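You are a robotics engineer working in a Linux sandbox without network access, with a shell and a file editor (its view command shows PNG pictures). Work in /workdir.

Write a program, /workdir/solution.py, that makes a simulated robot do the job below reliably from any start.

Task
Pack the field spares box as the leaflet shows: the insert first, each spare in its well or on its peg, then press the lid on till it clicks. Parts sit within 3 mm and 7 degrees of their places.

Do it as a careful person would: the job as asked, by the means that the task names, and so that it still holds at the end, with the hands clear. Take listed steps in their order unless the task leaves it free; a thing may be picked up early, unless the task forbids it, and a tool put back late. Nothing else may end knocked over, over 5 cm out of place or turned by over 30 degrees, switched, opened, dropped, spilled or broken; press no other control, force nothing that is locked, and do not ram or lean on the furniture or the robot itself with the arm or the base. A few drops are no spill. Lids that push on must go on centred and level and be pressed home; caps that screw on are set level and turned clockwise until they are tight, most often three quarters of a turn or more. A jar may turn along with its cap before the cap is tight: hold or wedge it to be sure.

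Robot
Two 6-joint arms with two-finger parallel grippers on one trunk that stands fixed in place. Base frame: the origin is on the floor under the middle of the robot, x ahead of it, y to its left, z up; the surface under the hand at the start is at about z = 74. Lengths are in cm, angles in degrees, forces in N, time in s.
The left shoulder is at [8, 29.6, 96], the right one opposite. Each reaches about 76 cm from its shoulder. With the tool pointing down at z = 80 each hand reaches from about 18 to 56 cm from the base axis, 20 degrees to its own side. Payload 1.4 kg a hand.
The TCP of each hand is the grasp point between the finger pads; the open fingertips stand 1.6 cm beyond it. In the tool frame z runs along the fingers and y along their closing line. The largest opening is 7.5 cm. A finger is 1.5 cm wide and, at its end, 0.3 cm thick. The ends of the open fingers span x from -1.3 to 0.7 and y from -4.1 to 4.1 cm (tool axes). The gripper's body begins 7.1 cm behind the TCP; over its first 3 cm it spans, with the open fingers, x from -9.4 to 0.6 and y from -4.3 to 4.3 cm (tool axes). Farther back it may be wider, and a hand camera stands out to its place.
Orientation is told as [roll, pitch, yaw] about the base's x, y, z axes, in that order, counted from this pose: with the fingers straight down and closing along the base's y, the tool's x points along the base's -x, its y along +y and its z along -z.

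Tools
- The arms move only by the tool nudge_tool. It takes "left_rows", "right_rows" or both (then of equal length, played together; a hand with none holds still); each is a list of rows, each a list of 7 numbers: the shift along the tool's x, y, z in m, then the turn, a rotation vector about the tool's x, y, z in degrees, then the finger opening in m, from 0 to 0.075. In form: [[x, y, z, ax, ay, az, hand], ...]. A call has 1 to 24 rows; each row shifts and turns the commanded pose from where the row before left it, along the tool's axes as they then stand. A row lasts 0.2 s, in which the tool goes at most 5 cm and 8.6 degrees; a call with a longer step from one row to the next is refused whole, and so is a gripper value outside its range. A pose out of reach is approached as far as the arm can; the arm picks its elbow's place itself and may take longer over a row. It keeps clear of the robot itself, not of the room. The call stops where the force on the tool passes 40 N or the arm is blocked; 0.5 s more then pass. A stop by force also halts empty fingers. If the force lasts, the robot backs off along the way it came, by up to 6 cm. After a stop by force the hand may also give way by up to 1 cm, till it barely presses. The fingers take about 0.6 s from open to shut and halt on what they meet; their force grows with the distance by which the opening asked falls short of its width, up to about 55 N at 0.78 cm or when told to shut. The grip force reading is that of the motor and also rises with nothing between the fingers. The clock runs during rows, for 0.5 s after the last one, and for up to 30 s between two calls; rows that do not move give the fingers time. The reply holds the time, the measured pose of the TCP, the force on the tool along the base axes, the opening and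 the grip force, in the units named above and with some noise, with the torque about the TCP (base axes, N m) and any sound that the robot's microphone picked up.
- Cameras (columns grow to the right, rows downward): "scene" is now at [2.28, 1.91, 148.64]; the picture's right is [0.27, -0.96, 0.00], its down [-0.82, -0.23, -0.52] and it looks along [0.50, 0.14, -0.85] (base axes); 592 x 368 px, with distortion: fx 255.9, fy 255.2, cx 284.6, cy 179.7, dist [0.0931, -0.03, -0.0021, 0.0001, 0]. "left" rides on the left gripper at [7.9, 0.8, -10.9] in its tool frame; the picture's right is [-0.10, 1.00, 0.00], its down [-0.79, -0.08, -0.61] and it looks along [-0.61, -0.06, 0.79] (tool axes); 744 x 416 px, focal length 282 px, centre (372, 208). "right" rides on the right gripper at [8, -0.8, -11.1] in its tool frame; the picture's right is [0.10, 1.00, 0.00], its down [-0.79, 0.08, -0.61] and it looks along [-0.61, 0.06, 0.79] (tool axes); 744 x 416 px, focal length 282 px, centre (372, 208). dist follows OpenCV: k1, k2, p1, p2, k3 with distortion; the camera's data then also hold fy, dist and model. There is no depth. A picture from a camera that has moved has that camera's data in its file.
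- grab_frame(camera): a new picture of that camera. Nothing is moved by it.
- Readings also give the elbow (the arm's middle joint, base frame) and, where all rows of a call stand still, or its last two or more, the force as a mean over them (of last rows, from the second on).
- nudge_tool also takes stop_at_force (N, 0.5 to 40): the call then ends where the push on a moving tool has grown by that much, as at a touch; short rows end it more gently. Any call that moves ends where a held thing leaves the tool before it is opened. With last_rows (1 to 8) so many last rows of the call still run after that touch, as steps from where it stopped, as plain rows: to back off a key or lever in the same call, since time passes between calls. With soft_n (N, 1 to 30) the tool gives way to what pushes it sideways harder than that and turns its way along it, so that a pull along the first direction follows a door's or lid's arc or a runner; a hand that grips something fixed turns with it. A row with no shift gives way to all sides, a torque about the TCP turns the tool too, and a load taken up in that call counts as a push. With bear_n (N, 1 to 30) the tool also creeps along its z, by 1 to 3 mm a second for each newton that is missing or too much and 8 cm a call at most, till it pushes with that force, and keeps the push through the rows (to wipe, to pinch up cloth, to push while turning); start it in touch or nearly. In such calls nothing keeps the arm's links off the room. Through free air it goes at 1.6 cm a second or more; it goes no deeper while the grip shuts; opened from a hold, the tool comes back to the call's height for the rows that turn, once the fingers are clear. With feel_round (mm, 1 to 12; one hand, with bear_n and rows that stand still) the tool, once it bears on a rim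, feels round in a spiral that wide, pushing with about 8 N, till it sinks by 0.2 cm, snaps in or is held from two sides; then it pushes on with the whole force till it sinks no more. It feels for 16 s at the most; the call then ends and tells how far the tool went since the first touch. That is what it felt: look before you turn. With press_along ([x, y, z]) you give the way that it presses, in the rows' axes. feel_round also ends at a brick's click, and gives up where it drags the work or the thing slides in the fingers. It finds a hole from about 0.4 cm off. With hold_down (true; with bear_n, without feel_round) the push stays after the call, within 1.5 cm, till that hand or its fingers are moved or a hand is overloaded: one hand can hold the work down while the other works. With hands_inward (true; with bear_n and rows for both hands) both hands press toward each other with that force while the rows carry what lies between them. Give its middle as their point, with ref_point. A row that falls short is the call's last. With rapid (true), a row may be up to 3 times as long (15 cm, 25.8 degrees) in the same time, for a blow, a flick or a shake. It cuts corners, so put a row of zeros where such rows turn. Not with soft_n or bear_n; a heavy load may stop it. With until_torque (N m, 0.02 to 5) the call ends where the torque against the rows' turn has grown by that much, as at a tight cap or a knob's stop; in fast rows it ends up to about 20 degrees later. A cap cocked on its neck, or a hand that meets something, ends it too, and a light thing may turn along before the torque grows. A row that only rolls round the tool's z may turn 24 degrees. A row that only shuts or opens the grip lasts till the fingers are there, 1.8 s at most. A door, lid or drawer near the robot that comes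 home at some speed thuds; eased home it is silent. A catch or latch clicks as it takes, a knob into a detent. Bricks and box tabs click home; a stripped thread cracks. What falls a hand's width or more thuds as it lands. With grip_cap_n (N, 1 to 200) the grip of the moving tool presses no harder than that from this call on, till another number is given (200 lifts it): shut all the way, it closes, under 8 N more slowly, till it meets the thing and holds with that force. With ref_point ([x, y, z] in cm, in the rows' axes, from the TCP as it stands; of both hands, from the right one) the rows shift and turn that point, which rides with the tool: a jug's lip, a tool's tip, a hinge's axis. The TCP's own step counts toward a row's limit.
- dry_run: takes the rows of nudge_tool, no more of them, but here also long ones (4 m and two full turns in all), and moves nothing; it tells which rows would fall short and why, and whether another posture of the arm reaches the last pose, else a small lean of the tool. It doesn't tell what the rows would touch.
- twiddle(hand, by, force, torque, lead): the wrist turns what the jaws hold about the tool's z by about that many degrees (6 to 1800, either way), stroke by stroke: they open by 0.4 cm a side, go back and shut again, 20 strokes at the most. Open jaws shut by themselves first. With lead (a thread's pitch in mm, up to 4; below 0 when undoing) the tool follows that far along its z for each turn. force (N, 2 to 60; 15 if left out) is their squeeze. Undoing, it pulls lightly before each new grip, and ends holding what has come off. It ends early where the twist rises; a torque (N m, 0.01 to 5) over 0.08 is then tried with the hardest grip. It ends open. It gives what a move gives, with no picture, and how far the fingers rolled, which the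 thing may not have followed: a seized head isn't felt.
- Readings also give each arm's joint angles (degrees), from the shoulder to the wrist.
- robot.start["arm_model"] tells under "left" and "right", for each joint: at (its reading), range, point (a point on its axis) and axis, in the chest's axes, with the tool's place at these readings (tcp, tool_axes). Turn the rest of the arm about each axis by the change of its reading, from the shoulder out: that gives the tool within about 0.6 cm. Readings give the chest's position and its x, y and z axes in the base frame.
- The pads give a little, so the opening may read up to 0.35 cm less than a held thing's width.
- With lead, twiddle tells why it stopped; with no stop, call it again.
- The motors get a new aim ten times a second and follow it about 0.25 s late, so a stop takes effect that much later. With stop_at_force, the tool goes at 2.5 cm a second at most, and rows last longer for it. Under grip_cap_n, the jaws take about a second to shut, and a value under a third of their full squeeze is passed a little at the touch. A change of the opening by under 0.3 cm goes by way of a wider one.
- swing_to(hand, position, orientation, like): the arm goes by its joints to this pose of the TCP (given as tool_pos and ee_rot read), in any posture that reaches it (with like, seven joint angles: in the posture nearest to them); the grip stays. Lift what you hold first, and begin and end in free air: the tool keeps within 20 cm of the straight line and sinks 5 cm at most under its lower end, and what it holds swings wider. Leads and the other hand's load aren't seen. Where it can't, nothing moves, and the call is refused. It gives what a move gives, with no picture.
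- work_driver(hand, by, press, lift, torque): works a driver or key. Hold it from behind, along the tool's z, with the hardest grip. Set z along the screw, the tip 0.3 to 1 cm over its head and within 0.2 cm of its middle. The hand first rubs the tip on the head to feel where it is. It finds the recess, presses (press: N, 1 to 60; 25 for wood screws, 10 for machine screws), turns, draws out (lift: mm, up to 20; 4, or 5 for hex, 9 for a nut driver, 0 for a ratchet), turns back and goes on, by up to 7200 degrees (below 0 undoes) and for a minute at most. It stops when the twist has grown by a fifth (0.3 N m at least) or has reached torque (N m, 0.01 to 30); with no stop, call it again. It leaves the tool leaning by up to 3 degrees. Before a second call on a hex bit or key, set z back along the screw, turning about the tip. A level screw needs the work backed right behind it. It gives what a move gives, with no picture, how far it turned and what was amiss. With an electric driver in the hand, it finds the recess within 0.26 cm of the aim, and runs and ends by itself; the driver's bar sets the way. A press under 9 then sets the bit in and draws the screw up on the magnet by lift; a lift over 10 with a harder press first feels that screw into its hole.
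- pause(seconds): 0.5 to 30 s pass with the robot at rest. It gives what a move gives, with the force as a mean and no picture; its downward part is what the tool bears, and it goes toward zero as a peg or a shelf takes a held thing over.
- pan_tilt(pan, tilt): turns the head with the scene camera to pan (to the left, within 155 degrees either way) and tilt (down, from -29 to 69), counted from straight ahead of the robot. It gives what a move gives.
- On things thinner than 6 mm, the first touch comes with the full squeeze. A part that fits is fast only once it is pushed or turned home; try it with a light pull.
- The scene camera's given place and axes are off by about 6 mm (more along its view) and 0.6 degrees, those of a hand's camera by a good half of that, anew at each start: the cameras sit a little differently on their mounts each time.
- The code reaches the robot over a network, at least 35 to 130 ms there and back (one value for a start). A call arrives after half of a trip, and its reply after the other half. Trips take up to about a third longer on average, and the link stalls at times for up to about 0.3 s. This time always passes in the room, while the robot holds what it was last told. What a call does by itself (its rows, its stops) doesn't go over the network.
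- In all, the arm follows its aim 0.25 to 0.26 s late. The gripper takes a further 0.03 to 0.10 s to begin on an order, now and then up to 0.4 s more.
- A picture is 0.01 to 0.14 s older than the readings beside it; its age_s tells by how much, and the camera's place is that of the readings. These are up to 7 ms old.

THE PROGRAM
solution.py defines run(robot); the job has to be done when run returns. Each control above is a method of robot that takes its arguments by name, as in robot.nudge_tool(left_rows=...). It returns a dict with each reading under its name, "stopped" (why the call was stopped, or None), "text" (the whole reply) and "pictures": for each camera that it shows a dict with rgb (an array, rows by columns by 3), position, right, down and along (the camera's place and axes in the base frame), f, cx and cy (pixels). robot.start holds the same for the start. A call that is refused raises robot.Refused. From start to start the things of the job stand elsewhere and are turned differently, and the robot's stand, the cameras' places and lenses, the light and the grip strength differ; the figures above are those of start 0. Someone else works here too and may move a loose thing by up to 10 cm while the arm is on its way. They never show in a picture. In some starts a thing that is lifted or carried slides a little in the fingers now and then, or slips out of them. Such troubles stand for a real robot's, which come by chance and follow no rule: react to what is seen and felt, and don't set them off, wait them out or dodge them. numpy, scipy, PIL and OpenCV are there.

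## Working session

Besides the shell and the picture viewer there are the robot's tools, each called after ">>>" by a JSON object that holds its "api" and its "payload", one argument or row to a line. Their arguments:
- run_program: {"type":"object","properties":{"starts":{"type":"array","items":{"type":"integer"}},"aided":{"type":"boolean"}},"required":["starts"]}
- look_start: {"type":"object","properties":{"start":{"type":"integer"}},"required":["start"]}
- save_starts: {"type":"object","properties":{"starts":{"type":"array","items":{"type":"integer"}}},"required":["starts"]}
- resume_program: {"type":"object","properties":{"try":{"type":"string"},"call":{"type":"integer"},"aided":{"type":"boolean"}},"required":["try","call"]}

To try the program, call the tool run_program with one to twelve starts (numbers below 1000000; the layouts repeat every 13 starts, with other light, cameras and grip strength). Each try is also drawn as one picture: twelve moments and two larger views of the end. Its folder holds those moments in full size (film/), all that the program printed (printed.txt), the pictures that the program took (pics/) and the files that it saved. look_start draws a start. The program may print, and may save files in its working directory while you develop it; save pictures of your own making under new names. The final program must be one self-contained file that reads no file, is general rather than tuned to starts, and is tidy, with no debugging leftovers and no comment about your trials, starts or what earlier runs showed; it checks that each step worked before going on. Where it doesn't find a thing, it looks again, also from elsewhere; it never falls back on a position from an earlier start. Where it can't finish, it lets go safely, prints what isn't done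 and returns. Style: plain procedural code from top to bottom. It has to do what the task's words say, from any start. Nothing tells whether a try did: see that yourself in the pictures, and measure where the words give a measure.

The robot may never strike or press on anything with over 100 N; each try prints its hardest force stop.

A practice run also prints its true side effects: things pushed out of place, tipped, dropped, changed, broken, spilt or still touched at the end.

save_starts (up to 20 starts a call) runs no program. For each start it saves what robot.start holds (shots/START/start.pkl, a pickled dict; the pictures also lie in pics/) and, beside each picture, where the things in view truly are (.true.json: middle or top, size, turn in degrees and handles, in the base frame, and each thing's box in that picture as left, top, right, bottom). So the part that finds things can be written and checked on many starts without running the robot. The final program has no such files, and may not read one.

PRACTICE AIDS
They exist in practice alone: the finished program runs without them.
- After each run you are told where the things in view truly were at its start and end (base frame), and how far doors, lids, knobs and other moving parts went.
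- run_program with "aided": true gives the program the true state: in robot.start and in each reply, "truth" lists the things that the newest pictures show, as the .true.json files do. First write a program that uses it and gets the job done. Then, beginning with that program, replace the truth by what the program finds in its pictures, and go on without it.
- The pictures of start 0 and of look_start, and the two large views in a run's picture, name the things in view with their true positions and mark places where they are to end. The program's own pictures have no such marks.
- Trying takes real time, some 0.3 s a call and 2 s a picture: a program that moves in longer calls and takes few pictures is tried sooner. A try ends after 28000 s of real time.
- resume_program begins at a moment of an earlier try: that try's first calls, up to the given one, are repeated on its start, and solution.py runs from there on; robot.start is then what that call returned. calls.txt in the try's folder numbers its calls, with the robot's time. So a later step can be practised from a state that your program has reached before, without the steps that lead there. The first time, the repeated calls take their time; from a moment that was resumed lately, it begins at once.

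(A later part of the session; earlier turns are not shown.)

```bash
cd /workdir; cat src/e_seeing.py src/f_finding.py
```

```text
# ---------------------------------------------------------------- keeping track of things

PAD = np.array([0.1, 0.0, 1.3])
SLIDE = np.diag(np.r_[0.25, 0.02, 0.35, np.radians([1, 7, 3])] ** 2)


def things():
    """The things whose places are known, the large ones first and the trays last."""
    names = [name for name, frame in FRAMES.items() if 'kind' in frame and not frame['lost']]
    return sorted(names, key=lambda name: (name.endswith('tray'), -FRAMES[name]['model']['radius']))


def held_by(hand):
    return [name for name in things() if FRAMES[name]['parent'] == hand]


def slack(name):
    """The covariance of how a thing may have shifted: in the fingers, in its seat or on the table."""
    frame = FRAMES[name]
    if frame['parent'] in ARMS:
        at_pads = adjoint(inverse(frame['pose']) @ shift(*PAD))
        return at_pads @ SLIDE @ at_pads.T
    if frame['parent'] is None:
        return doubt(0.5, 0.02, 0.1, 4, room_axes(frame['pose']))
    return doubt(0.12, 0.05, 0.3, 0.5) if name == 'insert' else doubt(0.08, 0.05, 2, 10)


def fit_frames(shot, names, extra=0):
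    """Fits these frames' models as one rigid group, from where they are believed to be."""
    pose, slope = between(shot['camera'], names[0])
    group = [(FRAMES[name]['model'], between(names[0], name)[0]) for name in names]
    result = fit(shot, group, pose, slope @ STATE['cov'] @ slope.T + extra, scenery(shot, names))
    return result and dict(result, slope=slope)


def follow(shot, name):
    """Finds a thing again close to its place and learns from it: 'seen', 'hidden' or 'missing'."""
    held = FRAMES[name]['parent'] in ARMS
    for extra in (np.zeros((6, 6)), slack(name)):
        result = shot['fits'][name] = fit_frames(shot, [name], extra)
        if result is None or (result['share'] < 0.4 and result['distinct'] < 45):
            return 'missing' if extra.any() else 'hidden'
        if (result['edge_match'] > (0.5 if extra.any() else 0.4) and result['surprise'] < (12 if held else 25)
                and (result['colour_match'] > 0.35 or len(result['spots']) < 6)):
            loosen(name, extra)
            trust = 0.02 if name.endswith('tray') else 1
            learn(result['slope'], trust * result['information'], trust * result['pull'])
            return 'seen'
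    return 'missing'


def find_fingers(shot, hand):
    """Learns from the empty fingers how the camera sits on the hand."""
    result = shot['fits'][hand] = fit_frames(shot, [hand])
    if result and result['edge_match'] > 0.5 and result['surprise'] < 40:
        learn(result['slope'], result['information'] / 4, result['pull'] / 4)


def find_bearings(shot):
    """While a camera's aim is still vague, sets it roughly by all that it shows."""
    names = [name for name in things() if FRAMES[name]['parent'] not in ARMS]
    if names:
        slope = between(shot['camera'], names[0])[1][3:]
        if np.trace(slope @ STATE['cov'] @ slope.T) > np.radians(2.5) ** 2:
            result = fit_frames(shot, names)
            if not result or result['edge_match'] < 0.35 or result['distinct'] < 100:
                return False
            learn(result['slope'], result['information'] / 50, result['pull'] / 50)
    return True


def digest(camera, picture):
    """Updates the estimate by a picture; the shot that comes back tells what was seen in it."""
    shot = dict(prepare(camera, picture), fits={}, status={})
    if camera in ARMS:
        arm = ARMS[camera]
        note_joints(camera, joints_near(camera, arm['joints'], 0.05, read_camera(picture) @ inverse(arm['mount'])))
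        if not held_by(camera):
            find_fingers(shot, camera)
    else:
        set_frame(shot['camera'], None, read_camera(picture), doubt(0.4, 0.9, 0.5, 0.5))
    shot['aimed'] = find_bearings(shot)
    if shot['aimed']:
        for name in things():
            shot['status'][name] = follow(shot, name)
    return shot


def look(robot, camera):
    return digest(camera, robot.grab_frame(camera=camera)['pictures'][camera])


# ---------------------------------------------------------------- searching a picture for things

LARGE = ['insert', 'lid', 'box', 'lid tray', 'picking tray']
SPARES = ['pot', 'oil', 'reel', 'primer', 'filter 1', 'filter 2', 'nut 1', 'nut 2', 'sprocket']
BENCH = (50, 5), (30, 60)


def kind_of(name):
    return name.rstrip(' 12')


def grid(centre, half, step):
    """Points a step apart on a level rectangle."""
    xs, ys = (c + step * np.arange(-round(h / step), round(h / step) + 1) for c, h in zip(centre, half))
    return np.dstack(np.meshgrid(xs, ys)).reshape(-1, 2)


def covers(name, point, margin=0.0):
    """Whether a point lies over a known thing's footprint."""
    if name not in things():
        return False
    inside = carry(inverse(where(name)), np.r_[point[:2], TABLE])
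    return (np.abs(inside[:2]) < FRAMES[name]['model']['size'][:2] / 2 + margin).all()


def ground(kind, point):
    """The height at which a thing of this kind would stand there."""
    if kind == 'box' or kind.endswith('tray'):
        return TABLE
    if kind not in LARGE and covers('insert', point):
        return where('insert')[2, 3] + INSERT['top']
    on_tray = covers('lid tray', point) or covers('picking tray', point)
    return TABLE + TRAY_FLOOR * (on_tray or (kind in LARGE and 'lid tray' not in things()))


def rests(kind, step, lying):
    """The poses in which a thing may rest on the origin, about a step apart at its rim."""
    model, pose = MODELS[kind], np.eye(4)
    if lying:
        pose = shift(z=model['size'][0] / 2) @ turn('y', 90) @ turn('z', 90) @ shift(*-model['middle'])
    whole = 360 if lying else model['symmetry']
    count = int(np.radians(whole) * model['radius'] / step / 1.5) + 1
    return [turn('z', whole * k / count) @ pose for k in range(count)]


def guesses(shot, kind, area, lying):
    """Poses within an area (centre and half sizes) where the picture has a thing's colours and outline, best first."""
    model, camera = MODELS[kind], where(shot['camera'])
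    tile, blur, farthest = (10, 2, 150) if kind in LARGE else (5, 1, 48)
    found = []
    for spot in grid(*area, tile):
        spot = np.r_[spot, ground(kind, spot)]
        seen = inverse(camera) @ shift(*spot)
        if not in_picture(shot, seen[:3, 3], -20) or seen[2, 3] > farthest:
            continue
        step = 2 * blur * seen[2, 3] / shot['focal'][0]
        steps = np.pad(grid((0, 0), (tile / 2, tile / 2), step), ((0, 0), (0, 4)))
        for rest in rests(kind, step, lying):
            view = outlook(shot, [(model, rest)], seen, most=100)
            colours = colour_scores(shot, view, seen, steps[:, :3])
            if view['share'] < 0.5 or colours.max() < 0.25:
                break
            likely = np.nonzero(colours > colours.max() - 0.35)[0]
            scores = edge_scores(shot, view, seen, steps[likely], blur) + 0.15 * colours[likely]
            found.append((scores.max(), spot + steps[likely[scores.argmax()], :3], rest))
    for _, spot, rest in sorted(found, key=lambda entry: -entry[0]):
        ray = spot - camera[:3, 3]
        yield shift(*spot + ray / ray[2] * (ground(kind, spot) - spot[2])) @ rest


def is_free(kind, pose):
    """Whether no known thing is where this one would be."""
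    middle = carry(pose, MODELS[kind]['middle'])
    for name in things():
        other = FRAMES[name]['model']
        if name in LARGE:
            packing = name != 'lid' and kind not in LARGE and FRAMES['insert']['parent'] == 'box'
            taken = name.endswith('tray') == kind.endswith('tray') and covers(name, middle, 0.5) and not packing
        else:
            gap = np.linalg.norm(carry(where(name), other['middle']) - middle)
            taken = kind not in LARGE and gap < 0.45 * (other['size'][0] + MODELS[kind]['size'][0])
        if taken:
            return False
    return True


def candidates(shot, kind, area, lying):
    """A few different guesses at a thing, each fitted to the picture and rated."""
    model, camera, tried, rated = MODELS[kind], inverse(where(shot['camera'])), [], []
    for pose in guesses(shot, kind, area, lying):
        if len(tried) == 6:
            break
        apart = [as_step(inverse(other) @ pose) for other in tried]
        if is_free(kind, pose) and all(np.linalg.norm(step[:3]) > 0.3 * model['radius']
                                       or (kind != 'nut' and np.linalg.norm(step[3:]) > 1) for step in apart):
            tried.append(pose)
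            spread_of_guess = (0.6, 0.2, 0.3, 3) if kind in LARGE else (0.15, 0.1, 5 * lying, 8)
            result = fit(shot, [(model, np.eye(4))], camera @ pose, doubt(*spread_of_guess, room_axes(pose)), scenery(shot))
            if result and result['share'] > 0.5:
                rated.append(dict(result, kind=kind, guess=pose, rating=result['edge_match'] + result['colour_match'] / 2))
    return rated


def take_up(shot, name, candidate):
    """Enters a thing that has been found into the estimate."""
    kind, pose = candidate['kind'], candidate['guess']
    set_frame(name, None, pose, doubt(3, 0.04, 0.1 if lean(pose) < 45 else 5, 15, room_axes(pose)),
              model=MODELS[kind], kind=kind, lost=False)
    learn(between(shot['camera'], name)[1], candidate['information'], candidate['pull'])
    shot['status'][name] = 'seen'


def search(shot, names, area=BENCH, lying=False):
    """Searches a picture for those of these things that are lost and takes up the ones it is sure of."""
    lost = [name for name in names if name not in things()]
    kinds = sorted(set(map(kind_of, lost))) if shot['aimed'] else []
    rated = [candidate for kind in kinds for candidate in candidates(shot, kind, area, lying)]
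    for candidate in sorted(rated, key=lambda candidate: -candidate['rating']):
        kind = candidate['kind']
        wanted = [name for name in lost if kind_of(name) == kind and name not in things()]
        if wanted and candidate['rating'] > LEAST_RATING.get(kind, 1.0) and is_free(kind, candidate['guess']):
            take_up(shot, wanted[0], candidate)


LEAST_RATING = {'lid tray': 0.5, 'picking tray': 0.6, 'box': 0.9}
```

```bash
cd /workdir; cat src/g_motion.py src/h_plan.py src/j_handle.py
```

```text
# ---------------------------------------------------------------- moving the soft arms
# A joint sticks until its command leads it by some degrees, so every command
# leads by what that joint last needed in that direction.

LEAD = np.array([[-0.55, -1.8, -1.3, -1.5, -1.15, -1.0], [0.55, 1.5, 0.8, 1.6, 1.15, 1.0]])
SMALLEST_MOVE = np.array([0.02, 0.04, 0.04, 0.4, 0.3, 0.3])
TRAVEL_HEIGHT = TABLE + BOX['height'] + 2.2


def link_angles(hand):
    """The joint readings corrected for the play and give of the gears."""
    arm = ARMS[hand]
    return arm['joints'] + arm['effect'][:, 10:] @ arm['errors'][10:]


def angles_for(hand, poses):
    """The link angles at which the tool truly has these poses."""
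    arm = ARMS[hand]
    angles = joints_for(hand, inverse(FRAMES[hand + ' foot']['pose']) @ poses @ inverse(FRAMES[hand]['pose']))
    typical = np.where(np.isfinite(angles), angles, arm['joints']).reshape(-1, 6)[0]
    return angles - joint_errors(hand, typical, np.zeros(6)) @ arm['errors']


def pose_at(hand, angles):
    """The tool's true pose at these link angles."""
    true = angles + joint_errors(hand, angles, np.zeros(6)) @ ARMS[hand]['errors']
    return FRAMES[hand + ' foot']['pose'] @ arm_chain(hand, true)[0] @ FRAMES[hand]['pose']


def room_to_limits(angles):
    """Degrees left to the nearest joint limit or to a straight elbow; negative when out of reach."""
    room = np.minimum(angles - JOINT_LOW, JOINT_HIGH - angles)
    room[..., 2] = np.minimum(room[..., 2], angles[..., 2] - np.degrees(FOREARM_BEND) - 3)
    return np.nan_to_num(room.min(), nan=-99)


def take_reply(reply):
    for hand, arm in ARMS.items():
        note_joints(hand, joints_for(hand, read_tool(reply, hand)))
        arm['width'] = reply[hand + '_grip_width']
        FRAMES[hand]['model'] = gripper_model(arm['width'])
    STATE['reply'] = reply
    STATE['clicks'] += reply['text'].lower().count('click')


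def restate_command(robot, hand):
    """After a call that ended by itself, commands the arm to stay where it is."""
    arm = ARMS[hand]
    arm['command'] = np.clip(arm['joints'], JOINT_LOW + 0.5, JOINT_HIGH - 0.5)
    pose = arm_chain(hand, arm['command'])[0]
    take_reply(robot.swing_to(hand=hand, position=pose[:3, 3].tolist(),
                              orientation=Rotation.from_matrix((pose @ DOWN)[:3, :3]).as_euler('xyz', True).tolist()))


def send(robot, hand, commands, **options):
    """Plays joint commands, one to a row. False if the robot ended the call early."""
    arm = ARMS[hand]
    low = np.maximum(JOINT_LOW + 0.5, [-np.inf, -np.inf, np.degrees(FOREARM_BEND) + 4, -np.inf, -np.inf, -np.inf])
    rows, last = [], arm_chain(hand, arm['command'])[0]
    for command in np.clip(commands, low, JOINT_HIGH - 0.5):
        pose = arm_chain(hand, command)[0]
        step = as_step(inverse(last) @ pose)
        pieces = int(max(np.linalg.norm(step[:3]) / 4.9, np.degrees(np.linalg.norm(step[3:])) / 8.5)) + 1
        for k in range(pieces):
            moved = as_pose(step * k / pieces)[:3, :3].T @ step[:3] / pieces
            rows.append([*(moved / 100).tolist(), *np.degrees(step[3:] / pieces).tolist(), arm['opening'] / 100])
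        last, arm['command'] = pose, command
    for first in range(0, len(rows), 24):
        reply = robot.nudge_tool(**{hand + '_rows': rows[first:first + 24]}, **options)
        take_reply(reply)
        if reply['stopped'] or 'out of reach' in reply['text'] or 'bear_n' in options:
            restate_command(robot, hand)
            return not reply['stopped']
    return True


def drive(robot, hand, path, free=True):
    """Leads the links along a path of angles; in free air it learns how far each joint trails."""
    arm, start = ARMS[hand], link_angles(hand)
    path = np.array(path)
    steps = np.diff(np.r_[[start], path], axis=0)
    moving = np.abs(path - start).max(0) > SMALLEST_MOVE
    upward = np.where(moving, 0.5 + 0.5 * np.clip(steps / (0.3 * np.abs(steps).mean(0) + 1e-9), -1, 1), 0.5)
    leads = arm['lead'][0] + upward * (arm['lead'][1] - arm['lead'][0])
    commands = np.where(moving, path, start) + leads
    if len(path) > 1:
        commands = np.r_[[start + leads[0]], commands]
    done = send(robot, hand, commands)
    if done and free:
        now = link_angles(hand)
        for j in np.nonzero(moving & (np.abs(upward[-1] - 0.5) > 0.49))[0]:
            way = int(upward[-1, j] > 0.5)
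            short = np.clip(path[-1, j] - now[j], -0.6, 0.6)
            arm['lead'][way, j] = np.clip(arm['lead'][way, j] + 0.8 * short, *(LEAD[way, j] + np.array([-1.2, 1.2])))
    return done


def grip(robot, hand, opening, force=200):
    arm = ARMS[hand]
    arm['opening'] = float(np.clip(opening, 0, OPEN))
    return send(robot, hand, [arm['command']] * 2, grip_cap_n=force)


def line_to(hand, goal, step):
    """Link angles along the straight way from the tool's pose to the goal."""
    start = where(hand)
    way = as_step(inverse(start) @ goal)
    count = int(max(np.linalg.norm(way[:3]), np.degrees(np.linalg.norm(way[3:])) / 2.5) / step) + 1
    path = angles_for(hand, np.array([start @ as_pose(way * (k + 1) / count) for k in range(count)]))
    path += np.linspace(1, 0, count + 1)[1:, None] * (link_angles(hand) - angles_for(hand, start))
    return path[np.isfinite(path).all(1)]


def glide(robot, hand, goal, step=1.0, free=True):
    path = line_to(hand, goal, step)
    return len(path) > 0 and drive(robot, hand, path, free)


def angles_to_shift(hand, point, move):
    """Link angles that shift a point of the tool by move while the wrist joints stay put."""
    angles = link_angles(hand)
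    goal = carry(pose_at(hand, angles), point) + move
    for _ in range(3):
        here = carry(pose_at(hand, angles), point)
        _, axes, points = arm_chain(hand, angles)
        slope = np.radians(np.cross(axes[:3], here - points[:3]).T)
        angles[:3] += np.linalg.solve(slope.T @ slope + 1e-4 * np.eye(3), slope.T @ (goal - here))
    return angles


def settle(robot, hand, point, goal, across, up, tries=8):
    """Brings a point of the tool to the goal by small corrections; tells whether it got there."""
    for attempt in range(tries + 1):
        miss = goal - carry(where(hand), point)
        if np.hypot(*miss[:2]) < across and abs(miss[2]) < up:
            return True
        if attempt == tries or not drive(robot, hand, [angles_to_shift(hand, point, miss)]):
            return False


def lowest_point(hand, pose):
    heights = [carry(pose, hand_points(hand, OPEN)[:, :3])[:, 2].min() - 0.5]
    for name in held_by(hand):
        heights.append(carry(pose @ FRAMES[name]['pose'], FRAMES[name]['model']['creases'][:, :3])[:, 2].min())
    return min(heights)


def travel(robot, hand, goal):
    """Goes by the joints to a pose above the things, keeping the hand and its load above them."""
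    start, end = link_angles(hand), angles_for(hand, goal)
    if not np.isfinite(end).all():
        return False
    speed = np.array([4, 5, 6, 7, 7, 7]) * (0.8 if held_by(hand) else 1)
    count = int((np.abs(end - start) / speed).max() * 1.3) + 2
    share = np.linspace(0, 1, count + 1)[1:]
    share = (share + (1 - np.cos(np.pi * share)) / 2) / 2
    path = start + share[:, None] * (end - start)
    for k in range(count - 1):
        pose = pose_at(hand, path[k])
        raised = angles_for(hand, shift(z=max(0, TRAVEL_HEIGHT - lowest_point(hand, pose))) @ pose)
        if room_to_limits(raised) > 1:
            path[k] = raised
    return drive(robot, hand, path)


def parking_pose(hand):
    return tool_pose((22, 48 * SIDE[hand], 96), 25 * SIDE[hand], 5)


def park(robot, hand):
    if np.linalg.norm(where(hand)[:3, 3] - parking_pose(hand)[:3, 3]) > 5:
        travel(robot, hand, parking_pose(hand))


def begin_motion(robot):
    STATE['clicks'] = 0
    for arm in ARMS.values():
        arm.update(lead=LEAD.copy(), opening=OPEN)
    take_reply(robot.start)
    for hand in ARMS:
        restate_command(robot, hand)


# ---------------------------------------------------------------- choosing grips


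TILTS = (-8, 0, 8, 16, 24, 30, 36, 42, 47, 51, 55)
# Height of the fingertips above a thing's foot, then the width for each yaw of the grip.
GRIPS = {'pot': (1.45, {0: 3.6}), 'oil': (1.45, {0: 2.55}), 'reel': (1.45, {0: 4.2}), 'primer': (1.35, {0: 2.0}),
         'filter': (1.45, {0: 1.5}), 'nut': (0.45, {0: 1.63}), 'sprocket': (0.4, {0: 3.3}),
         'insert': (2.0, {0: 0.9, 90: 3.3}), 'lid': (1.2, {0: 1.05, 90: 5.75})}


@functools.lru_cache(maxsize=None)
def gripper_points(opening):
    depths = np.r_[np.arange(1.55, -3, -0.35), np.arange(-3.3, -7.2, -0.75)]
    _, back, front, thick = (np.interp(-depths, -np.array(FINGER)[:, 0], column) for column in np.array(FINGER).T)
    points = [[x, side * (opening / 2 + y), z, 0]
              for z, x0, x1, y1 in zip(depths, back, front, thick) for side in (1, -1)
              for x, y in [(x0, 0), (x1, 0)] + [(x, y1) for x in np.linspace(x0, x1, int((x1 - x0) / 0.8) + 2)]]
    points += [[x, y, z, 0.5] for x in np.linspace(-8.9, 0.3, 7) for y in np.linspace(-5, 5, 6) for z in (-7.4, -10)]
    return np.array(points + [[-4.4, 0, -15, 5]])


def hand_points(hand, opening):
    """Spheres (centre and radius, tool axes) that outline the fingers, the gripper and its camera."""
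    camera = FRAMES[hand + ' camera']['pose'][:3, 3]
    return np.r_[gripper_points(opening), [[*camera, 1.4], [*(camera + [-3, 0, -2]), 1.4]]]


def planes_near(centre, placed):
    """The solids (planes in the room's axes) of these placed models within a hand's span of a point."""
    solids = []
    for model, pose in placed:
        normals = model['planes'][..., :3] @ pose[:3, :3].T
        planes = np.tile([0.0, 0.0, 0.0, -99.0], (len(normals), 16, 1))
        planes[:, :normals.shape[1]] = np.dstack([normals, model['planes'][..., 3] - normals @ pose[:3, 3]])
        solids.append(planes[(planes @ np.r_[centre, 1]).max(1) < 18])
    return np.vstack(solids + [np.tile([0.0, 0.0, 1.0, -TABLE], (1, 16, 1))]).astype(np.float32)


def clearance(spheres, poses, solids, floor=-np.inf):
    """The least distance between the solids and the spheres at any of these poses, lifted to the floor if below it."""
    centres = np.vstack([carry(pose, spheres[:, :3]) for pose in poses])
    radii = np.tile(spheres[:, 3], len(poses))
    centres[:, 2] = np.maximum(centres[:, 2], floor)
    low = centres[:, 2] - radii < TRAVEL_HEIGHT - 1
    points = np.c_[centres[low], np.ones(low.sum())].astype(np.float32)
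    distances = np.tensordot(solids, points, (2, 1)).max(1).min(0, initial=9)
    return (distances - radii[low]).min(initial=9)


def unsurveyed(spheres, pose, limits):
    """How far the hand reaches low over the part of the table behind and beside the job's things."""
    centres = carry(pose, spheres[:, :3])
    beyond = (centres[:, :2] + spheres[:, 3:] - limits)[centres[:, 2] - spheres[:, 3] < TABLE + 13]
    return beyond.max(initial=0)


def grip_on(kind, yaw, tilt):
    """The tool's pose in a thing's axes."""
    lowest = (np.array([[0.72, 1.55], [-0.43, 1.55]]) - PAD[::2]) @ [np.sin(np.radians(tilt)), np.cos(np.radians(tilt))]
    y = INSERT['rib'][1] if kind == 'insert' else 0
    return tool_pose((0, y, GRIPS[kind][0] + lowest.max()), yaw, tilt) @ shift(*-PAD)


def above(hand, pose, height):
    """The pose raised by this height, and the higher it is the more drawn in toward the shoulder."""
    outward = unit(pose[:2, 3] - [6, 30 * SIDE[hand]])
    return shift(*-outward * max(0, height - 6) * 0.6, height) @ pose


def approach_cost(hand, tool, openings, solids, own, limits):
    """The cost of coming down to this tool pose; infinite if out of reach or blocked."""
    angles = angles_for(hand, np.array([above(hand, tool, height) for height in (0, 6, 9)]))
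    room = room_to_limits(angles)
    if room < 2.5:
        return np.inf
    spheres = hand_points(hand, openings[0])
    if clearance(spheres, [tool], solids) < 0.15 or clearance(spheres, [tool], own) < 0.15:
        return np.inf
    floor = carry(tool, PAD)[2] + 0.2
    gap = min(clearance(spheres, [above(hand, tool, height) for height in (0, 1.2, 3)], solids, floor),
              clearance(hand_points(hand, openings[1]), [tool], solids, floor))
    if gap < 0.15:
        return np.inf
    return (9 * max(0, 1 - gap / 0.8) ** 2 + 2 * max(0, 1 - room / 14) ** 2 + (angles[0, 5] / 110) ** 2
            + unsurveyed(spheres, tool, limits))


def approaches(hand, name, pose, style, tilt, spare, world):
    """The cheapest way to have the hand on a thing that stands at this pose: cost and tool pose."""
    kind = FRAMES[name]['kind']
    width, step = GRIPS[kind][1][style], min(MODELS[kind]['symmetry'] or 15, 180)
    own = planes_near(pose[:3, 3], [(MODELS[kind], pose)])[:-1]
    best = np.inf, None
    for yaw in range(style, style + 360, step):
        tool = pose @ grip_on(kind, yaw, tilt)
        cost = approach_cost(hand, tool, (min(OPEN, width + spare), width), world[0], own, world[1])
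        if cost < best[0]:
            best = cost, tool
    return best


def surroundings(name, centre):
    """The solids round a point, without the named thing, and the far limits of the surveyed table."""
    placed = [(FRAMES[other]['model'], where(other)) for other in things()]
    corners = np.vstack([carry(pose, model['creases'][:, :3]) for model, pose in placed])
    others = [entry for other, entry in zip(things(), placed) if other != name]
    return planes_near(centre, others), np.maximum(corners.max(0)[:2], centre[:2]) + [4, 1.5]


def plan_move(name, source, target, fine, hands=tuple(SIDE)):
    """The best hand and grip to carry a thing from one pose to another, or None. Fine work wants an upright tool."""
    kind, best = FRAMES[name]['kind'], None
    here, there = surroundings(name, source[:3, 3]), surroundings(name, target[:3, 3])
    for tilt in sorted(TILTS, key=abs):
        leaning = (max(tilt, -2 * tilt) / (16 if fine else 45)) ** 2
        for hand in hands:
            for style, width in GRIPS[kind][1].items():
                if best and leaning > best['cost']:
                    continue
                for spare in (2.2, 1.0):
                    cost, pick = approaches(hand, name, source, style, tilt, spare, here)
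                    if pick is not None:
                        break
                if pick is not None:
                    more, place = approaches(hand, name, target, style, tilt, 0.7, there)
                    cost += more + leaning + (spare < 2)
                    if place is not None and (best is None or cost < best['cost']):
                        best = dict(cost=cost, hand=hand, tilt=tilt, width=width, opening=min(OPEN, width + spare),
                                    pick=inverse(source) @ pick, place=inverse(target) @ place)
    return best


def seat_pose(index):
    """Where a spare's foot belongs, in the insert's axes."""
    kind, x, y, _ = SEATS[index]
    return shift(x, y, INSERT['top'] if kind in ON_PEG else 0.35)


# ---------------------------------------------------------------- picking and placing

ORIGIN = np.zeros(3)


def pick_up(robot, name, plan):
    """Grips a thing and lifts it above the others; tells whether it is in the hand."""
    hand, kind = plan['hand'], FRAMES[name]['kind']
    ARMS[hand]['opening'] = plan['opening']
    over_top = MODELS[kind]['size'][2] - GRIPS[kind][0] + 1.0
    travel(robot, hand, above(hand, where(name) @ plan['pick'], 9))
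    for height in (over_top, 0):
        if look(robot, hand)['status'].get(name) != 'seen':
            return False
        goal = above(hand, where(name) @ plan['pick'], height)
        glide(robot, hand, goal)
        settle(robot, hand, PAD, carry(goal, PAD), 0.15, 0.15 + height / 5, 3)
    look(robot, hand)
    settle(robot, hand, PAD, carry(where(name) @ plan['pick'], PAD), 0.1, 0.1, 3)
    say('grasp err', as_step(inverse(where(name) @ plan['pick']) @ where(hand)) * [1, 1, 1, 57, 57, 57], true_of(name))
    grip(robot, hand, 0, 200 if kind in ('insert', 'lid') else 25)
    say('width', ARMS[hand]['width'], plan['width'], STATE['reply'][hand + '_gripper_force'])
    if abs(ARMS[hand]['width'] - plan['width'] + 0.1) > 0.4:
        return False
    loosen(name, doubt(0.1, 0.02, 1.5, 2))
    rehang(name, hand)
    before = FRAMES[name]['pose']
    glide(robot, hand, above(hand, where(hand), 4), free=False)
    shot = look(robot, hand)
    say('in hand change', as_step(inverse(before) @ FRAMES[name]['pose']) * [1, 1, 1, 57, 57, 57], true_of(name))
    glide(robot, hand, above(hand, where(name) @ plan['pick'], 5), 2)
    return shot['status'].get(name) == 'seen'


def arc_miss(hand, name, goal):
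    """Where a held thing's foot would pass the goal's height if the shoulder alone lowered it, from the goal."""
    foot = where(name)[:3, 3]
    _, axes, points = arm_chain(hand, link_angles(hand))
    way = np.cross(axes[1], foot - points[1])
    return foot + way * (goal[2, 3] - foot[2]) / way[2] - goal[:3, 3], way


def line_up(robot, hand, name, goal, tolerance, tries=12):
    """Holds a thing just over the goal, placed so that lowering the shoulder takes it there."""
    reach = MODELS[FRAMES[name]['kind']]['radius']
    for attempt in range(tries):
        foot = FRAMES[name]['pose'][:3, 3]
        miss, way = arc_miss(hand, name, goal)
        off = as_step(inverse(goal) @ where(name))
        askew = np.hypot(*off[3:5]) * reach > 0.12 + 0.02 * attempt or abs(off[5]) * reach > (0.06 if reach > 5 else 0.5)
        say('   line', attempt, miss[:2] * 10, f'h {off[2]:.2f}', np.degrees(off[3:]), 'lag', ARMS[hand]['command'] - link_angles(hand))
        level = 0.2 < off[2] < 0.7
        if np.hypot(*miss[:2]) < tolerance and level and not askew:
            return True
        hover = goal[:3, 3] + way / way[2] * (off[2] if level and not askew else 0.45)
        if askew:
            wanted = goal.copy()
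            wanted[:3, 3] = hover
            path = line_to(hand, wanted @ inverse(FRAMES[name]['pose']), 9)
        else:
            path = [angles_to_shift(hand, foot, hover - where(name)[:3, 3])]
            if level:
                path[0][1] = link_angles(hand)[1]
        drive(robot, hand, path)
    return False


def dip(robot, hand, name, goal, depth):
    """Lowers a held thing by the shoulder alone to this depth below the goal; returns the depth reached."""
    way = arc_miss(hand, name, goal)[1]
    start = link_angles(hand)
    angle = np.degrees((goal[2, 3] - depth - where(name)[2, 3]) / way[2])
    drive(robot, hand, [start + [0, angle * share, 0, 0, 0, 0] for share in np.linspace(0.2, 1, 5)], free=False)
    return goal[2, 3] - where(name)[2, 3]


def let_go(robot, hand, name, plan, parent):
    grip(robot, hand, plan['width'] + 0.8)
    rehang(name, parent)
    glide(robot, hand, above(hand, where(hand), 3.5), 0.7)
    glide(robot, hand, above(hand, where(hand), 5.5), 2)
```

```bash
cd /workdir; cat tools/dev.py tools/devlib.py tools/find_test.py tools/mk.sh ex8.py ex9.py tools/plan_test.py ex7.py; sed -n 1,200p tools/lib.py
```

```text
# ---- development harness (not part of the final program)
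import pickle,time,os
np.set_printoptions(precision=2,suppress=True,linewidth=190)
DEV=dict(n=0,log=[],truth=None,t0=time.time())
KIND={'field spares box':'box','moulded insert':'insert','starter cord reel':'reel','fuel filter':'filter','mixing oil shot':'oil','gear grease pot':'pot','fuel primer':'primer','rim sprocket':'sprocket','long cover nut':'nut','spares box lid':'lid'}
def say(*a): print(f"[{DEV['n']} {STATE['reply']['clock']:.0f}s]" if 'reply' in STATE else '',*a,flush=True)
class Spy:
    def __init__(s,robot): s.r=robot; s.start=robot.start; s.Refused=robot.Refused
    def __getattr__(s,k):
        def call(**kw):
            r=getattr(s.r,k)(**kw); DEV['n']+=1
            if r.get('truth'): DEV['truth']=r['truth']
            DEV['log'].append((DEV['n'],k,kw,{a:b for a,b in r.items() if a!='pictures'},{h:ARMS[h]['command'].copy() for h in ARMS}))
            if r.get('stopped') or any(w in r.get('text','').lower() for w in('click','thud','sound','out of reach','crack')): say('TEXT',r.get('stopped'),[l for l in r['text'].split('\n') if not l.startswith(('left_','right_','chest','head','clock','left joints','right joints'))])
            return r
        return call
_digest=digest
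def snapshot(): return dict(FRAMES={n:{k:v for k,v in f.items() if k!='model'} for n,f in FRAMES.items()},ARMS=ARMS,STATE={k:v for k,v in STATE.items() if k not in('shots',)},n=DEV['n'])
def restore(d):
    FRAMES.clear(); FRAMES.update(d['FRAMES']); ARMS.update(d['ARMS']); STATE.update(d['STATE']); DEV['n']=d['n']
    for n,f in FRAMES.items():
        if 'kind' in f: f['model']=MODELS[f['kind']]
        if n in ARMS: f['model']=gripper_model(ARMS[n].get('width',7.5))
def digest(camera,picture):
    os.makedirs('dev',exist_ok=True)
    s=snapshot(); s['STATE']=dict(s['STATE']); k=2*len(ARM_SPREAD)+6*len(FRAMES); s['STATE']['cov']=STATE['cov'][:k,:k]; s['STATE'].pop('reply',None)
    pickle.dump(dict(s,camera=camera,picture=picture,truth=DEV['truth']),open(f"dev/{DEV['n']:04d}.pkl",'wb'))
    shot=_digest(camera,picture)
    say('look',camera,' '.join(f"{n[:3]}{'' if shot['status'].get(n,'seen')=='seen' else '?!'}:{f['edge_match']*10:.0f}{min(9,f['colour_match']*10):.0f}/{f['surprise']:.0f}" for n,f in shot['fits'].items() if f and shot['status'].get(n)!='hidden' and not n.endswith('tray')))
    return shot
def checkpoint(tag): pickle.dump(snapshot(),open(f"cp_{DEV['n']}_{tag}.pkl",'wb')); say('CHECKPOINT',tag)
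def dump(): pickle.dump(DEV['log'],open('calls.pkl','wb'))
def place_truth(truth):
    seen={}
    for t in truth:
        k=KIND.get(t['name'],t['name'])
        if k in MODELS:
            seen[k]=seen.get(k,0)+1; n=k if k not in('nut','filter') else f'{k} {seen[k]}'
            if n not in FRAMES: set_frame(n,None,shift(*t['centre'][:2],t['foot_top_z'][0])@turn('z',t['yaw']),doubt(.3,.03 if k in('box','insert','lid') else .2,.1,2),model=MODELS[k],kind=k,lost=False)
def true_of(name):
    c=where(name)[:3,3]; T=[t for t in DEV['truth'] if KIND.get(t['name'])==FRAMES[name]['kind']]
    if T: t=min(T,key=lambda t:np.hypot(*(t['centre'][:2]-c[:2]))); return f"true {t['centre'][:2]} z{t['foot_top_z'][0]} yaw{t['yaw']} tilt{t['tilt']} | est {c} yaw{heading(where(name)):.1f} tilt{lean(where(name)):.1f}"
exec(open('/workdir/tools/lib.py').read())
def load(run,n):
    d=pickle.load(open(f'runs/{run}/dev/{n:04d}.pkl','rb'))
    FRAMES.clear(); FRAMES.update(d['FRAMES']); ARMS.update(d['ARMS']); STATE.update(d['STATE'])
    c=np.zeros((STATES,STATES)); k=len(STATE['cov']); c[:k,:k]=STATE['cov']; STATE['cov']=c
    for n,f in FRAMES.items():
        if 'kind' in f: f['model']=MODELS[f['kind']]
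        if n in ARMS: f['model']=gripper_model(ARMS[n].get('width',7.5))
    return d
def devs(run): return sorted(int(os.path.basename(f)[:4]) for f in glob.glob(f'runs/{run}/dev/*.pkl'))
def crop_at(shot,name,fits,half=60,s=4):
    c=project(shot,carry(between(shot['camera'],name)[0],FRAMES[name]['model']['middle']))
    im=draw(shot,fits,s); im=cv2.copyMakeBorder(im,half*s,half*s,half*s,half*s,0)
    x,y=np.clip(c,0,[743,415]).astype(int)*s
    return im[y:y+2*half*s,x:x+2*half*s].copy()
exec(open('/workdir/tools/lib.py').read())
OUT=[]
for run in sys.argv[1:]:
    L=pickle.load(open(f'runs/010_start{run}/log.pkl','rb')); begin_estimate(L[0][1]); d=L[1][1]; replay_state(d)
    shot=digest('scene',d['pictures']['scene']); TH=layout_truth(int(run)); txt=run; t0=time.time()
    for k in LARGE:
        search(shot,[k],((where('insert')+where('lid'))[:2,3]/2,(4,4)) if k=='lid tray' else BENCH)
        t=[t for t in TH if KIND.get(t['name'],t['name'])==k][0]
        txt+=f" {k}:"+(f"d{np.hypot(*(where(k)[:2,3]-t['centre'][:2])):.1f} y{(heading(where(k))-t['yaw']+90)%360-90:.0f}" if k in things() else 'NONE')
    print(txt,f'{time.time()-t0:.0f}s',flush=True)
    for i,(tag,d) in enumerate(L[2:]):
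        if i%6 not in(0,2,4): continue
        replay_state(d); cam,pic=list(d['pictures'].items())[0]; shot=digest(cam,pic); t0=time.time()
        off=where('box')[:2,3]-[t for t in TH if t['name']=='field spares box'][0]['centre'][:2]
        print('  ',cam,shot['aimed'],' '.join(f"{n[:5]}:{s[0]}" for n,s in shot['status'].items()),off,end=' ')
        for k in sorted(set(map(kind_of,SPARES))):
            for c in candidates(shot,k,BENCH,False):
                p=(where(shot['camera'])@c['pose'])[:3,3]
                near=min([t for t in TH if t['name'] in KIND],key=lambda t:np.hypot(*(p[:2]-off-t['centre'][:2]))); dist=np.hypot(*(p[:2]-off-near['centre'][:2]))
                OUT.append(dict(run=run,i=i,kind=k,near=KIND[near['name']],lying=near['tilt']>20,dist=dist,e=c['edge_match'],c=c['colour_match'],z=c['pose'][2,3],share=c['share'],p=p,n=c['distinct']))
        print(f'{time.time()-t0:.0f}s',flush=True)
pickle.dump(OUT,open(f'/tmp/find_{sys.argv[1]}.pkl','wb'))
#!/bin/bash
# mk.sh [extra files...]: builds solution.py from src plus development files
cd /workdir; cat src/[a-z]_*.py "$@" > solution.py; python3 -c "import ast;ast.parse(open('solution.py').read())" && wc -l solution.py
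def boot(robot):
    begin_estimate(robot.start); begin_motion(robot); DEV['truth']=robot.start['truth']
    for h in SIDE: park(robot,h)
    take_reply(robot.pan_tilt(pan=12,tilt=56)); r=robot.grab_frame(camera='scene'); place_truth(r['truth']); place_truth([t for t in robot.start['truth'] if t['name'].endswith('tray')]); digest('scene',r['pictures']['scene'])
    for h,s in (('right',-1),('left',1)):
        for p,yaw,t in (([32,10,94],10,8),([45,14,92],0,18)) if h=='right' else (([36,24,95],0,12),([46,17,92],-10,18),([44,34,90],20,12)):
            travel(robot,h,tool_pose((p[0],p[1]*s,p[2]),yaw,t)); r=robot.grab_frame(camera=h); place_truth([t for t in r['truth'] if t['name'].endswith('tray')]); digest(h,r['pictures'][h])
        if h=='right': park(robot,h)
def put_in(robot,name,plan,parent,seat,entry,tol):
    hand=plan['hand']; rel=seat@plan['place']@inverse(plan['pick'])
    mouth=lambda: where(parent)@shift(z=entry)@rel
    tool=lambda h: above(hand,where(parent)@rel@inverse(FRAMES[name]['pose']),h)
    travel(robot,hand,tool(9)); look(robot,hand)
    glide(robot,hand,tool(entry+1.2)); look(robot,hand)
    for attempt in range(4):
        for k in range(3):
            ok=line_up(robot,hand,name,mouth(),tol); look(robot,hand); m=arc_miss(hand,name,mouth())[0]
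            say('  after look',m*10,ok)
            if np.hypot(*m[:2])<tol*1.3: break
        checkpoint('hover')
        d=dip(robot,hand,name,mouth(),.6); off=as_step(inverse(mouth())@where(name)); say('DIP',name,f'{d:.2f}',off[:2]*10,'lag',ARMS[hand]['command']-link_angles(hand),STATE['reply'][hand+'_wrist_force'])
        loosen('box',sigmas(.15,0,0,.5)); look(robot,hand); off=as_step(inverse(mouth())@where(name)); say('   seen',off*[10,10,1,57,57,57],true_of(name))
        if -off[2]>.25: break
        glide(robot,hand,shift(z=.8)@where(hand),free=False)
    else: return False
    glide(robot,hand,shift(z=where(parent)[2,3]+rel[2,3]-where(name)[2,3]-.25)@where(hand),.5,free=False)
    loosen('box',sigmas(.15,0,0,.5)); look(robot,hand); say('DOWN',as_step(inverse(where(parent)@rel)@where(name))*[10,10,1,57,57,57],true_of(name))
    let_go(robot,hand,name,plan,parent); loosen('box',sigmas(.15,0,0,.5))
    set_frame(name,parent,rel,sigmas(.06,.05,.2 if name=='insert' else 1,.5 if name=='insert' else 8))
    look(robot,hand); say('SEATED',name,as_step(inverse(rel)@FRAMES[name]['pose'])*[10,10,10,57,57,57],true_of(name)); return True
def job(robot):
    boot(robot); checkpoint('boot')
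    steps=[('insert','box',shift(z=BOX['floor']),BOX['height']-BOX['floor'],.05)]; used=set()
    for i,(k,*_) in enumerate(SEATS):
        n=[n for n in things() if FRAMES[n]['kind']==k and n not in used][0]; used.add(n); steps.append((n,'insert',seat_pose(i),1.3 if k in ON_PEG else 1.07,.025))
    for name,parent,seat,entry,tol in steps:
        plan=plan_move(name,where(name),where(parent)@seat,True)
        if not plan or plan['tilt']>37: say('skip',name); continue
        say('=====',name,plan['hand'],plan['tilt'],plan['cost']); park(robot,[h for h in SIDE if h!=plan['hand']][0])
        if not pick_up(robot,name,plan): say('PICK FAILED'); return
        checkpoint('held')
        if not put_in(robot,name,plan,parent,seat,entry,tol): say('PUT FAILED'); return
        checkpoint('done')
def run(robot):
    try: job(Spy(robot))
    finally: dump()
def feel(robot,hand,width,force):
    along=(where(hand)[:3,:3].T@[0,0,-1.]).tolist()
    r=robot.nudge_tool(**{hand+'_rows':[[0,0,0,0,0,0,ARMS[hand]['opening']/100]]*2},bear_n=force,feel_round=width,press_along=along)
    take_reply(r); say('FEEL',r['stopped'],[l for l in r['text'].split('\n') if not l.startswith(('left','right','chest','head','clock'))],r[hand+'_wrist_force'])
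    restate_command(robot,hand)
def job(robot):
    restore(pickle.load(open('/workdir/runs/011_start4/cp_254_hover.pkl','rb'))); hand='left'; name='filter 1'
    rel=seat_pose(4)@turn('z',heading(between('insert',name)[0])); mouth=lambda: where('insert')@shift(z=1.07)@rel
    look(robot,hand)
    for k,(dx,dy) in enumerate([(.15,0),(0,.15),(-.15,0),(0,-.15),(.2,.2),(-.2,-.2)]):
        ok=line_up(robot,hand,name,shift(dx,dy)@mouth(),.06,6); 
        d=dip(robot,hand,name,mouth(),.25); off=as_step(inverse(mouth())@where(name)); say('DIP',dx,dy,f'{d:.2f}',(where(name)-mouth())[:3,3]*10,STATE['reply'][hand+'_wrist_force'])
        feel(robot,hand,3,8); say('after',(where(name)-mouth())[:3,3]*10,np.degrees(as_step(inverse(mouth())@where(name))[3:]))
        FRAMES['insert']['parent']='box'; loosen('box',sigmas(.15,0,0,.5)); look(robot,hand); say('   seen',(where(name)-mouth())[:3,3]*10,true_of(name),true_of('box'))
        glide(robot,hand,shift(z=mouth()[2,3]+1.2-where(name)[2,3])@where(hand),.5,free=False); loosen('box',sigmas(.15,0,0,.5)); look(robot,hand)
def run(robot):
    try: job(Spy(robot))
    finally: dump()
exec(open('/workdir/tools/lib.py').read())
def setup(s):
    d=pickle.load(open(f'shots/{s}/start.pkl','rb')); begin_estimate(d)
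    for h in SIDE: ARMS[h]['errors'][:]=0
    place_truth(layout_truth(s))
for s in map(int,sys.argv[1:]):
    setup(s); t0=time.time(); txt=str(len(things()))
    def show(n,p): return f" {n[:3]}:"+(f"{p['hand'][0]}{p['tilt']}/{p['cost']:.1f}" if p else 'NONE')
    tgt=where('box')@shift(z=BOX['floor']); p=plan_move('insert',where('insert'),tgt,True); txt+=show('insert',p); FRAMES['insert']['pose']=tgt
    used=set()
    for i,(k,*_) in enumerate(SEATS):
        n=[n for n in things() if FRAMES[n]['kind']==k and n not in used][0]; used.add(n); tgt=where('insert')@seat_pose(i)
        p=plan_move(n,where(n),tgt,True); txt+=show(n,p)
        if not p or p['cost']>5:
            st=shift(29,-2,74); a=plan_move(n,where(n),st,False); b=plan_move(n,st,tgt,True); txt+='('+show('',a)+show('',b)+')'
        FRAMES[n]['pose']=tgt
    p=plan_move('lid',where('lid'),where('box')@shift(z=5.2),True); txt+=show('lid',p)
    print(s,f'{time.time()-t0:.0f}s',txt,flush=True)
def run(robot):
    e=Ex(robot)
    e.go('left',[22,48,96],ori(25,5)); e.go('right',[22,-48,96],ori(-25,5))
    e.r=robot.pan_tilt(pan=12,tilt=56)
    e.snap('scene','scene')
    for h,s in (('left',1),('right',-1)):
        for p,yaw,t in (([30,17,95],-10,5),([39,17,94],-10,15),([49,17,93],-10,20),([57,17,91],-10,28),([46,6,92],-55,18),([46,24,92],45,15)):
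            e.go(h,[p[0],p[1]*s,p[2]],ori(yaw*s,t),still=1); e.snap(h,'survey')
        e.go(h,[22,48*s,96],ori(25*s,5))
    p,R=np.array([25,48,94.]),ori(25,10)
    e.r=robot.swing_to(hand='left',position=p.tolist(),orientation=eul(R)); e.cmd['left']=(p,R); print(e.err('left'),e.r['clock'])
    e.go('left',p+[3,0,0],R); print(e.err('left')); e.go('left',p,R); print(e.err('left'),e.r['clock'])
    e.r=robot.swing_to(hand='left',position=p.tolist(),orientation=eul(R)); print(e.err('left'),e.r['clock'])
    dump()
import glob,pickle,sys,time,os
os.chdir('/workdir')
_src=''.join(open(f).read() for f in sorted(glob.glob('src/[a-x]_*.py')))
open('/tmp/_lib.py','w').write(_src)
exec(compile(_src,'/tmp/_lib.py','exec'))
sys.path.insert(0,'/workdir/tools')
from sheet import sheet
np.set_printoptions(precision=2,suppress=True,linewidth=190)
KIND={'field spares box':'box','moulded insert':'insert','starter cord reel':'reel','fuel filter':'filter','mixing oil shot':'oil','gear grease pot':'pot','fuel primer':'primer','rim sprocket':'sprocket','long cover nut':'nut','spares box lid':'lid'}
def truth_things(truth):
    out={}
    for t in truth:
        if t['name'] in KIND:
            k=KIND[t['name']]; n=k if k not in('nut','filter') else k+(' 2' if k+' 1' in out else ' 1')
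            out[n]=(k,shift(t['centre'][0],t['centre'][1],t['foot_top_z'][0])@turn('z',t['yaw']),t)
    return out
def cmd_pose(c):
    T=shift(*c[0]); T[:3,:3]=c[1]; return T
def replay_state(d):
    for h in SIDE:
        if 'cmd' in d:
            q=joints_for(h,cmd_pose(d['cmd'][h]))
            if np.isfinite(q).all(): ARMS[h]['command']=q
        tool=read_tool(d,h)
        if h in d.get('pictures',{}): tool=read_camera(d['pictures'][h])@inverse(ARMS[h]['mount'])
        note_joints(h,joints_for(h,tool)); FRAMES[h]['model']=gripper_model(d[h+'_grip_width'])
def draw(shot,fits,s=2,crop=None):
    im=cv2.resize(shot['image'].clip(0,255).astype(np.uint8)[:,:,::-1],None,fx=s,fy=s,interpolation=cv2.INTER_CUBIC).copy()
    for n,f in fits.items():
        if f is None: continue
        px=project(shot,carry(f['pose'],f['points']))
        good=f['found']&(np.abs(f['misses'])<.8) if 'found' in f else np.ones(len(px),bool)
        for p,g in zip(px,good):
            cv2.circle(im,tuple((((p+.5)*s-.5)*16).astype(int)),10 if s<4 else 18,(0,255,0) if g else (255,0,255),-1,cv2.LINE_AA,4)
    return im
def tfit(shot,names):
    pose,slope=between(shot['camera'],names[0])
    group=[(FRAMES[n]['model'],between(names[0],n)[0]) for n in names]
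    f=fit(shot,group,pose,slope@STATE['cov']@slope.T,scenery(shot,names))
    if f: f.update(slope=slope,prior=slope@STATE['cov']@slope.T)
    return f
def truth_replay(run,verbose=False,each=None):
    """replays a log with things placed by truth"""
    L=pickle.load(open(f'runs/{run}/log.pkl','rb'))
    begin_estimate(L[0][1]); TH=truth_things(L[0][1]['truth'])
    for t,d in L:
        if t=='scene': TH=truth_things(d['truth']); break
    TH={n:v for n,v in TH.items() if v[2]['tilt']<20}
    for n,(k,T,t) in TH.items(): set_frame(n,None,T,doubt(.04,.02,.1,.4),model=MODELS[k],kind=k)
    big=[n for n in('box','insert','lid') if n in TH]; order=big+[n for n in TH if n not in big]
    for i,(tag,d) in enumerate(L[1:]):
        if not d.get('pictures'): continue
        replay_state(d); cam,pic=list(d['pictures'].items())[0]
        if cam=='scene': set_frame('scene camera',None,read_camera(pic),doubt(.5,1,.5,.5))
        shot=prepare(cam,pic); fits={}; txt=''
        if cam in SIDE:
            f=fits[cam]=tfit(shot,[cam])
            if f and f['edge_match']>.4 and f['surprise']<40: learn(f['slope'],f['information']/4,f['pull']/4)
        s=between(shot['camera'],'box')[1]
        if np.degrees(np.sqrt(np.trace((s@STATE['cov']@s.T)[3:,3:])))>1.2:
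            f=tfit(shot,order)
            if f: txt+=f" ALL:{f['edge_match']:.2f}/{f['surprise']:.0f}"
            if f and f['edge_match']>.35: learn(f['slope'],f['information']/50,f['pull']/50)
        for n in order:
            f=fits[n]=tfit(shot,[n])
            if f is None: continue
            f['used']=f['edge_match']>.45 and f['surprise']<30 and f['share']>.3
            if f['used']: learn(f['slope'],f['information'],f['pull'])
            txt+=f" {n}:{f['edge_match']:.2f}/{f['surprise']:.0f}"
        if verbose: print(i,cam,txt)
        if each: each(i,tag,d,shot,fits)
def plot(series,title='',size=(480,400),line=True,lim=None):
    w,h=size; im=np.full((h,w,3),255,np.uint8); A=np.vstack([np.c_[x,y] for x,y in series]); A=A[np.isfinite(A).all(1)]
    lo,hi=(A.min(0),A.max(0)) if lim is None else map(np.array,lim); sp=hi-lo+1e-9; lo=lo-.05*sp; sp=sp*1.1
    px=lambda x,y:(int(40+(x-lo[0])/sp[0]*(w-50)),int(h-25-(y-lo[1])/sp[1]*(h-45)))
    for a in (0,1):
        st=10**np.floor(np.log10(sp[a]/4)); st*=[1,1,2,2,5,5,5,5,5,5,5][int(sp[a]/4/st)]
        for v in np.arange(np.ceil(lo[a]/st),(lo[a]+sp[a])/st)*st:
            p,q=(px(v,lo[1]),px(v,lo[1]+sp[1])) if a==0 else (px(lo[0],v),px(lo[0]+sp[0],v))
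            cv2.line(im,p,q,(220,220,220)); cv2.putText(im,f'{v:.4g}',(p[0]-10,h-8) if a==0 else (2,p[1]+4),0,.35,(0,0,0))
    for (x,y),c in zip(series,[(200,0,0),(0,0,220),(0,150,0),(160,0,160),(0,140,200),(0,0,0)]*9):
        P=[px(a,b) for a,b in zip(x,y) if np.isfinite(a+b)]
        for i,p in enumerate(P):
            cv2.circle(im,p,2,c,-1)
            if line and i: cv2.line(im,P[i-1],p,c,1,cv2.LINE_AA)
    cv2.putText(im,title,(60,14),0,.5,(0,0,0)); return im
def rectify(shot,T,w,h,s=20,cam=None):
    u,v=np.meshgrid(np.arange(-w/2,w/2,1/s),np.arange(h/2,-h/2,-1/s)); P=carry(inverse(where(shot['camera']) if cam is None else cam)@T,np.dstack([u,v,0*u]))
    im=sample(shot['image'],project(shot,P),cv2.INTER_CUBIC).clip(0,255).astype(np.uint8)[:,:,::-1].copy()
    for a in range(-int(w/2),int(w/2)+1):
        for b in range(-int(h/2),int(h/2)+1): cv2.circle(im,(int(round((a+w/2)*s)),int(round((h/2-b)*s))),2 if (a%5==0 and b%5==0) else 0,(0,255,255),-1)
    return im
def layout_truth(s):
    import json
    out={}
    T=pickle.load(open('tools/layouts.pkl','rb'))[s%13]
    extra=[t for f in glob.glob(f'shots/{s%13}/pics/*.true.json') for t in json.load(open(f))['things']]
    for f in glob.glob(f'runs/010_start{s%13 if s%13!=1 else 14}/log.pkl'):
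        if not {'picking tray','lid tray'}<={t['name'] for t in T+extra}: extra+=[t for _,d in pickle.load(open(f,'rb')) for t in d['truth']]
    trays={t['name']:t for t in extra+T if t['name'] in('picking tray','lid tray')}
    return [t for t in T if t['name'] in KIND]+list(trays.values())
def place_truth(truth,sig=None):
    for n,(k,T,t) in truth_things(truth).items(): set_frame(n,None,T,doubt(.04,.02,.1,.4) if sig is None else sig,model=MODELS[k],kind=k,lost=False)
    for t in truth:
        if t['name'] in('picking tray','lid tray'): set_frame(t['name'],None,shift(*t['centre'][:2],74)@turn('z',t['yaw']),doubt(.1,.02,.1,.5),model=MODELS[t['name']],kind=t['name'],lost=False)
```

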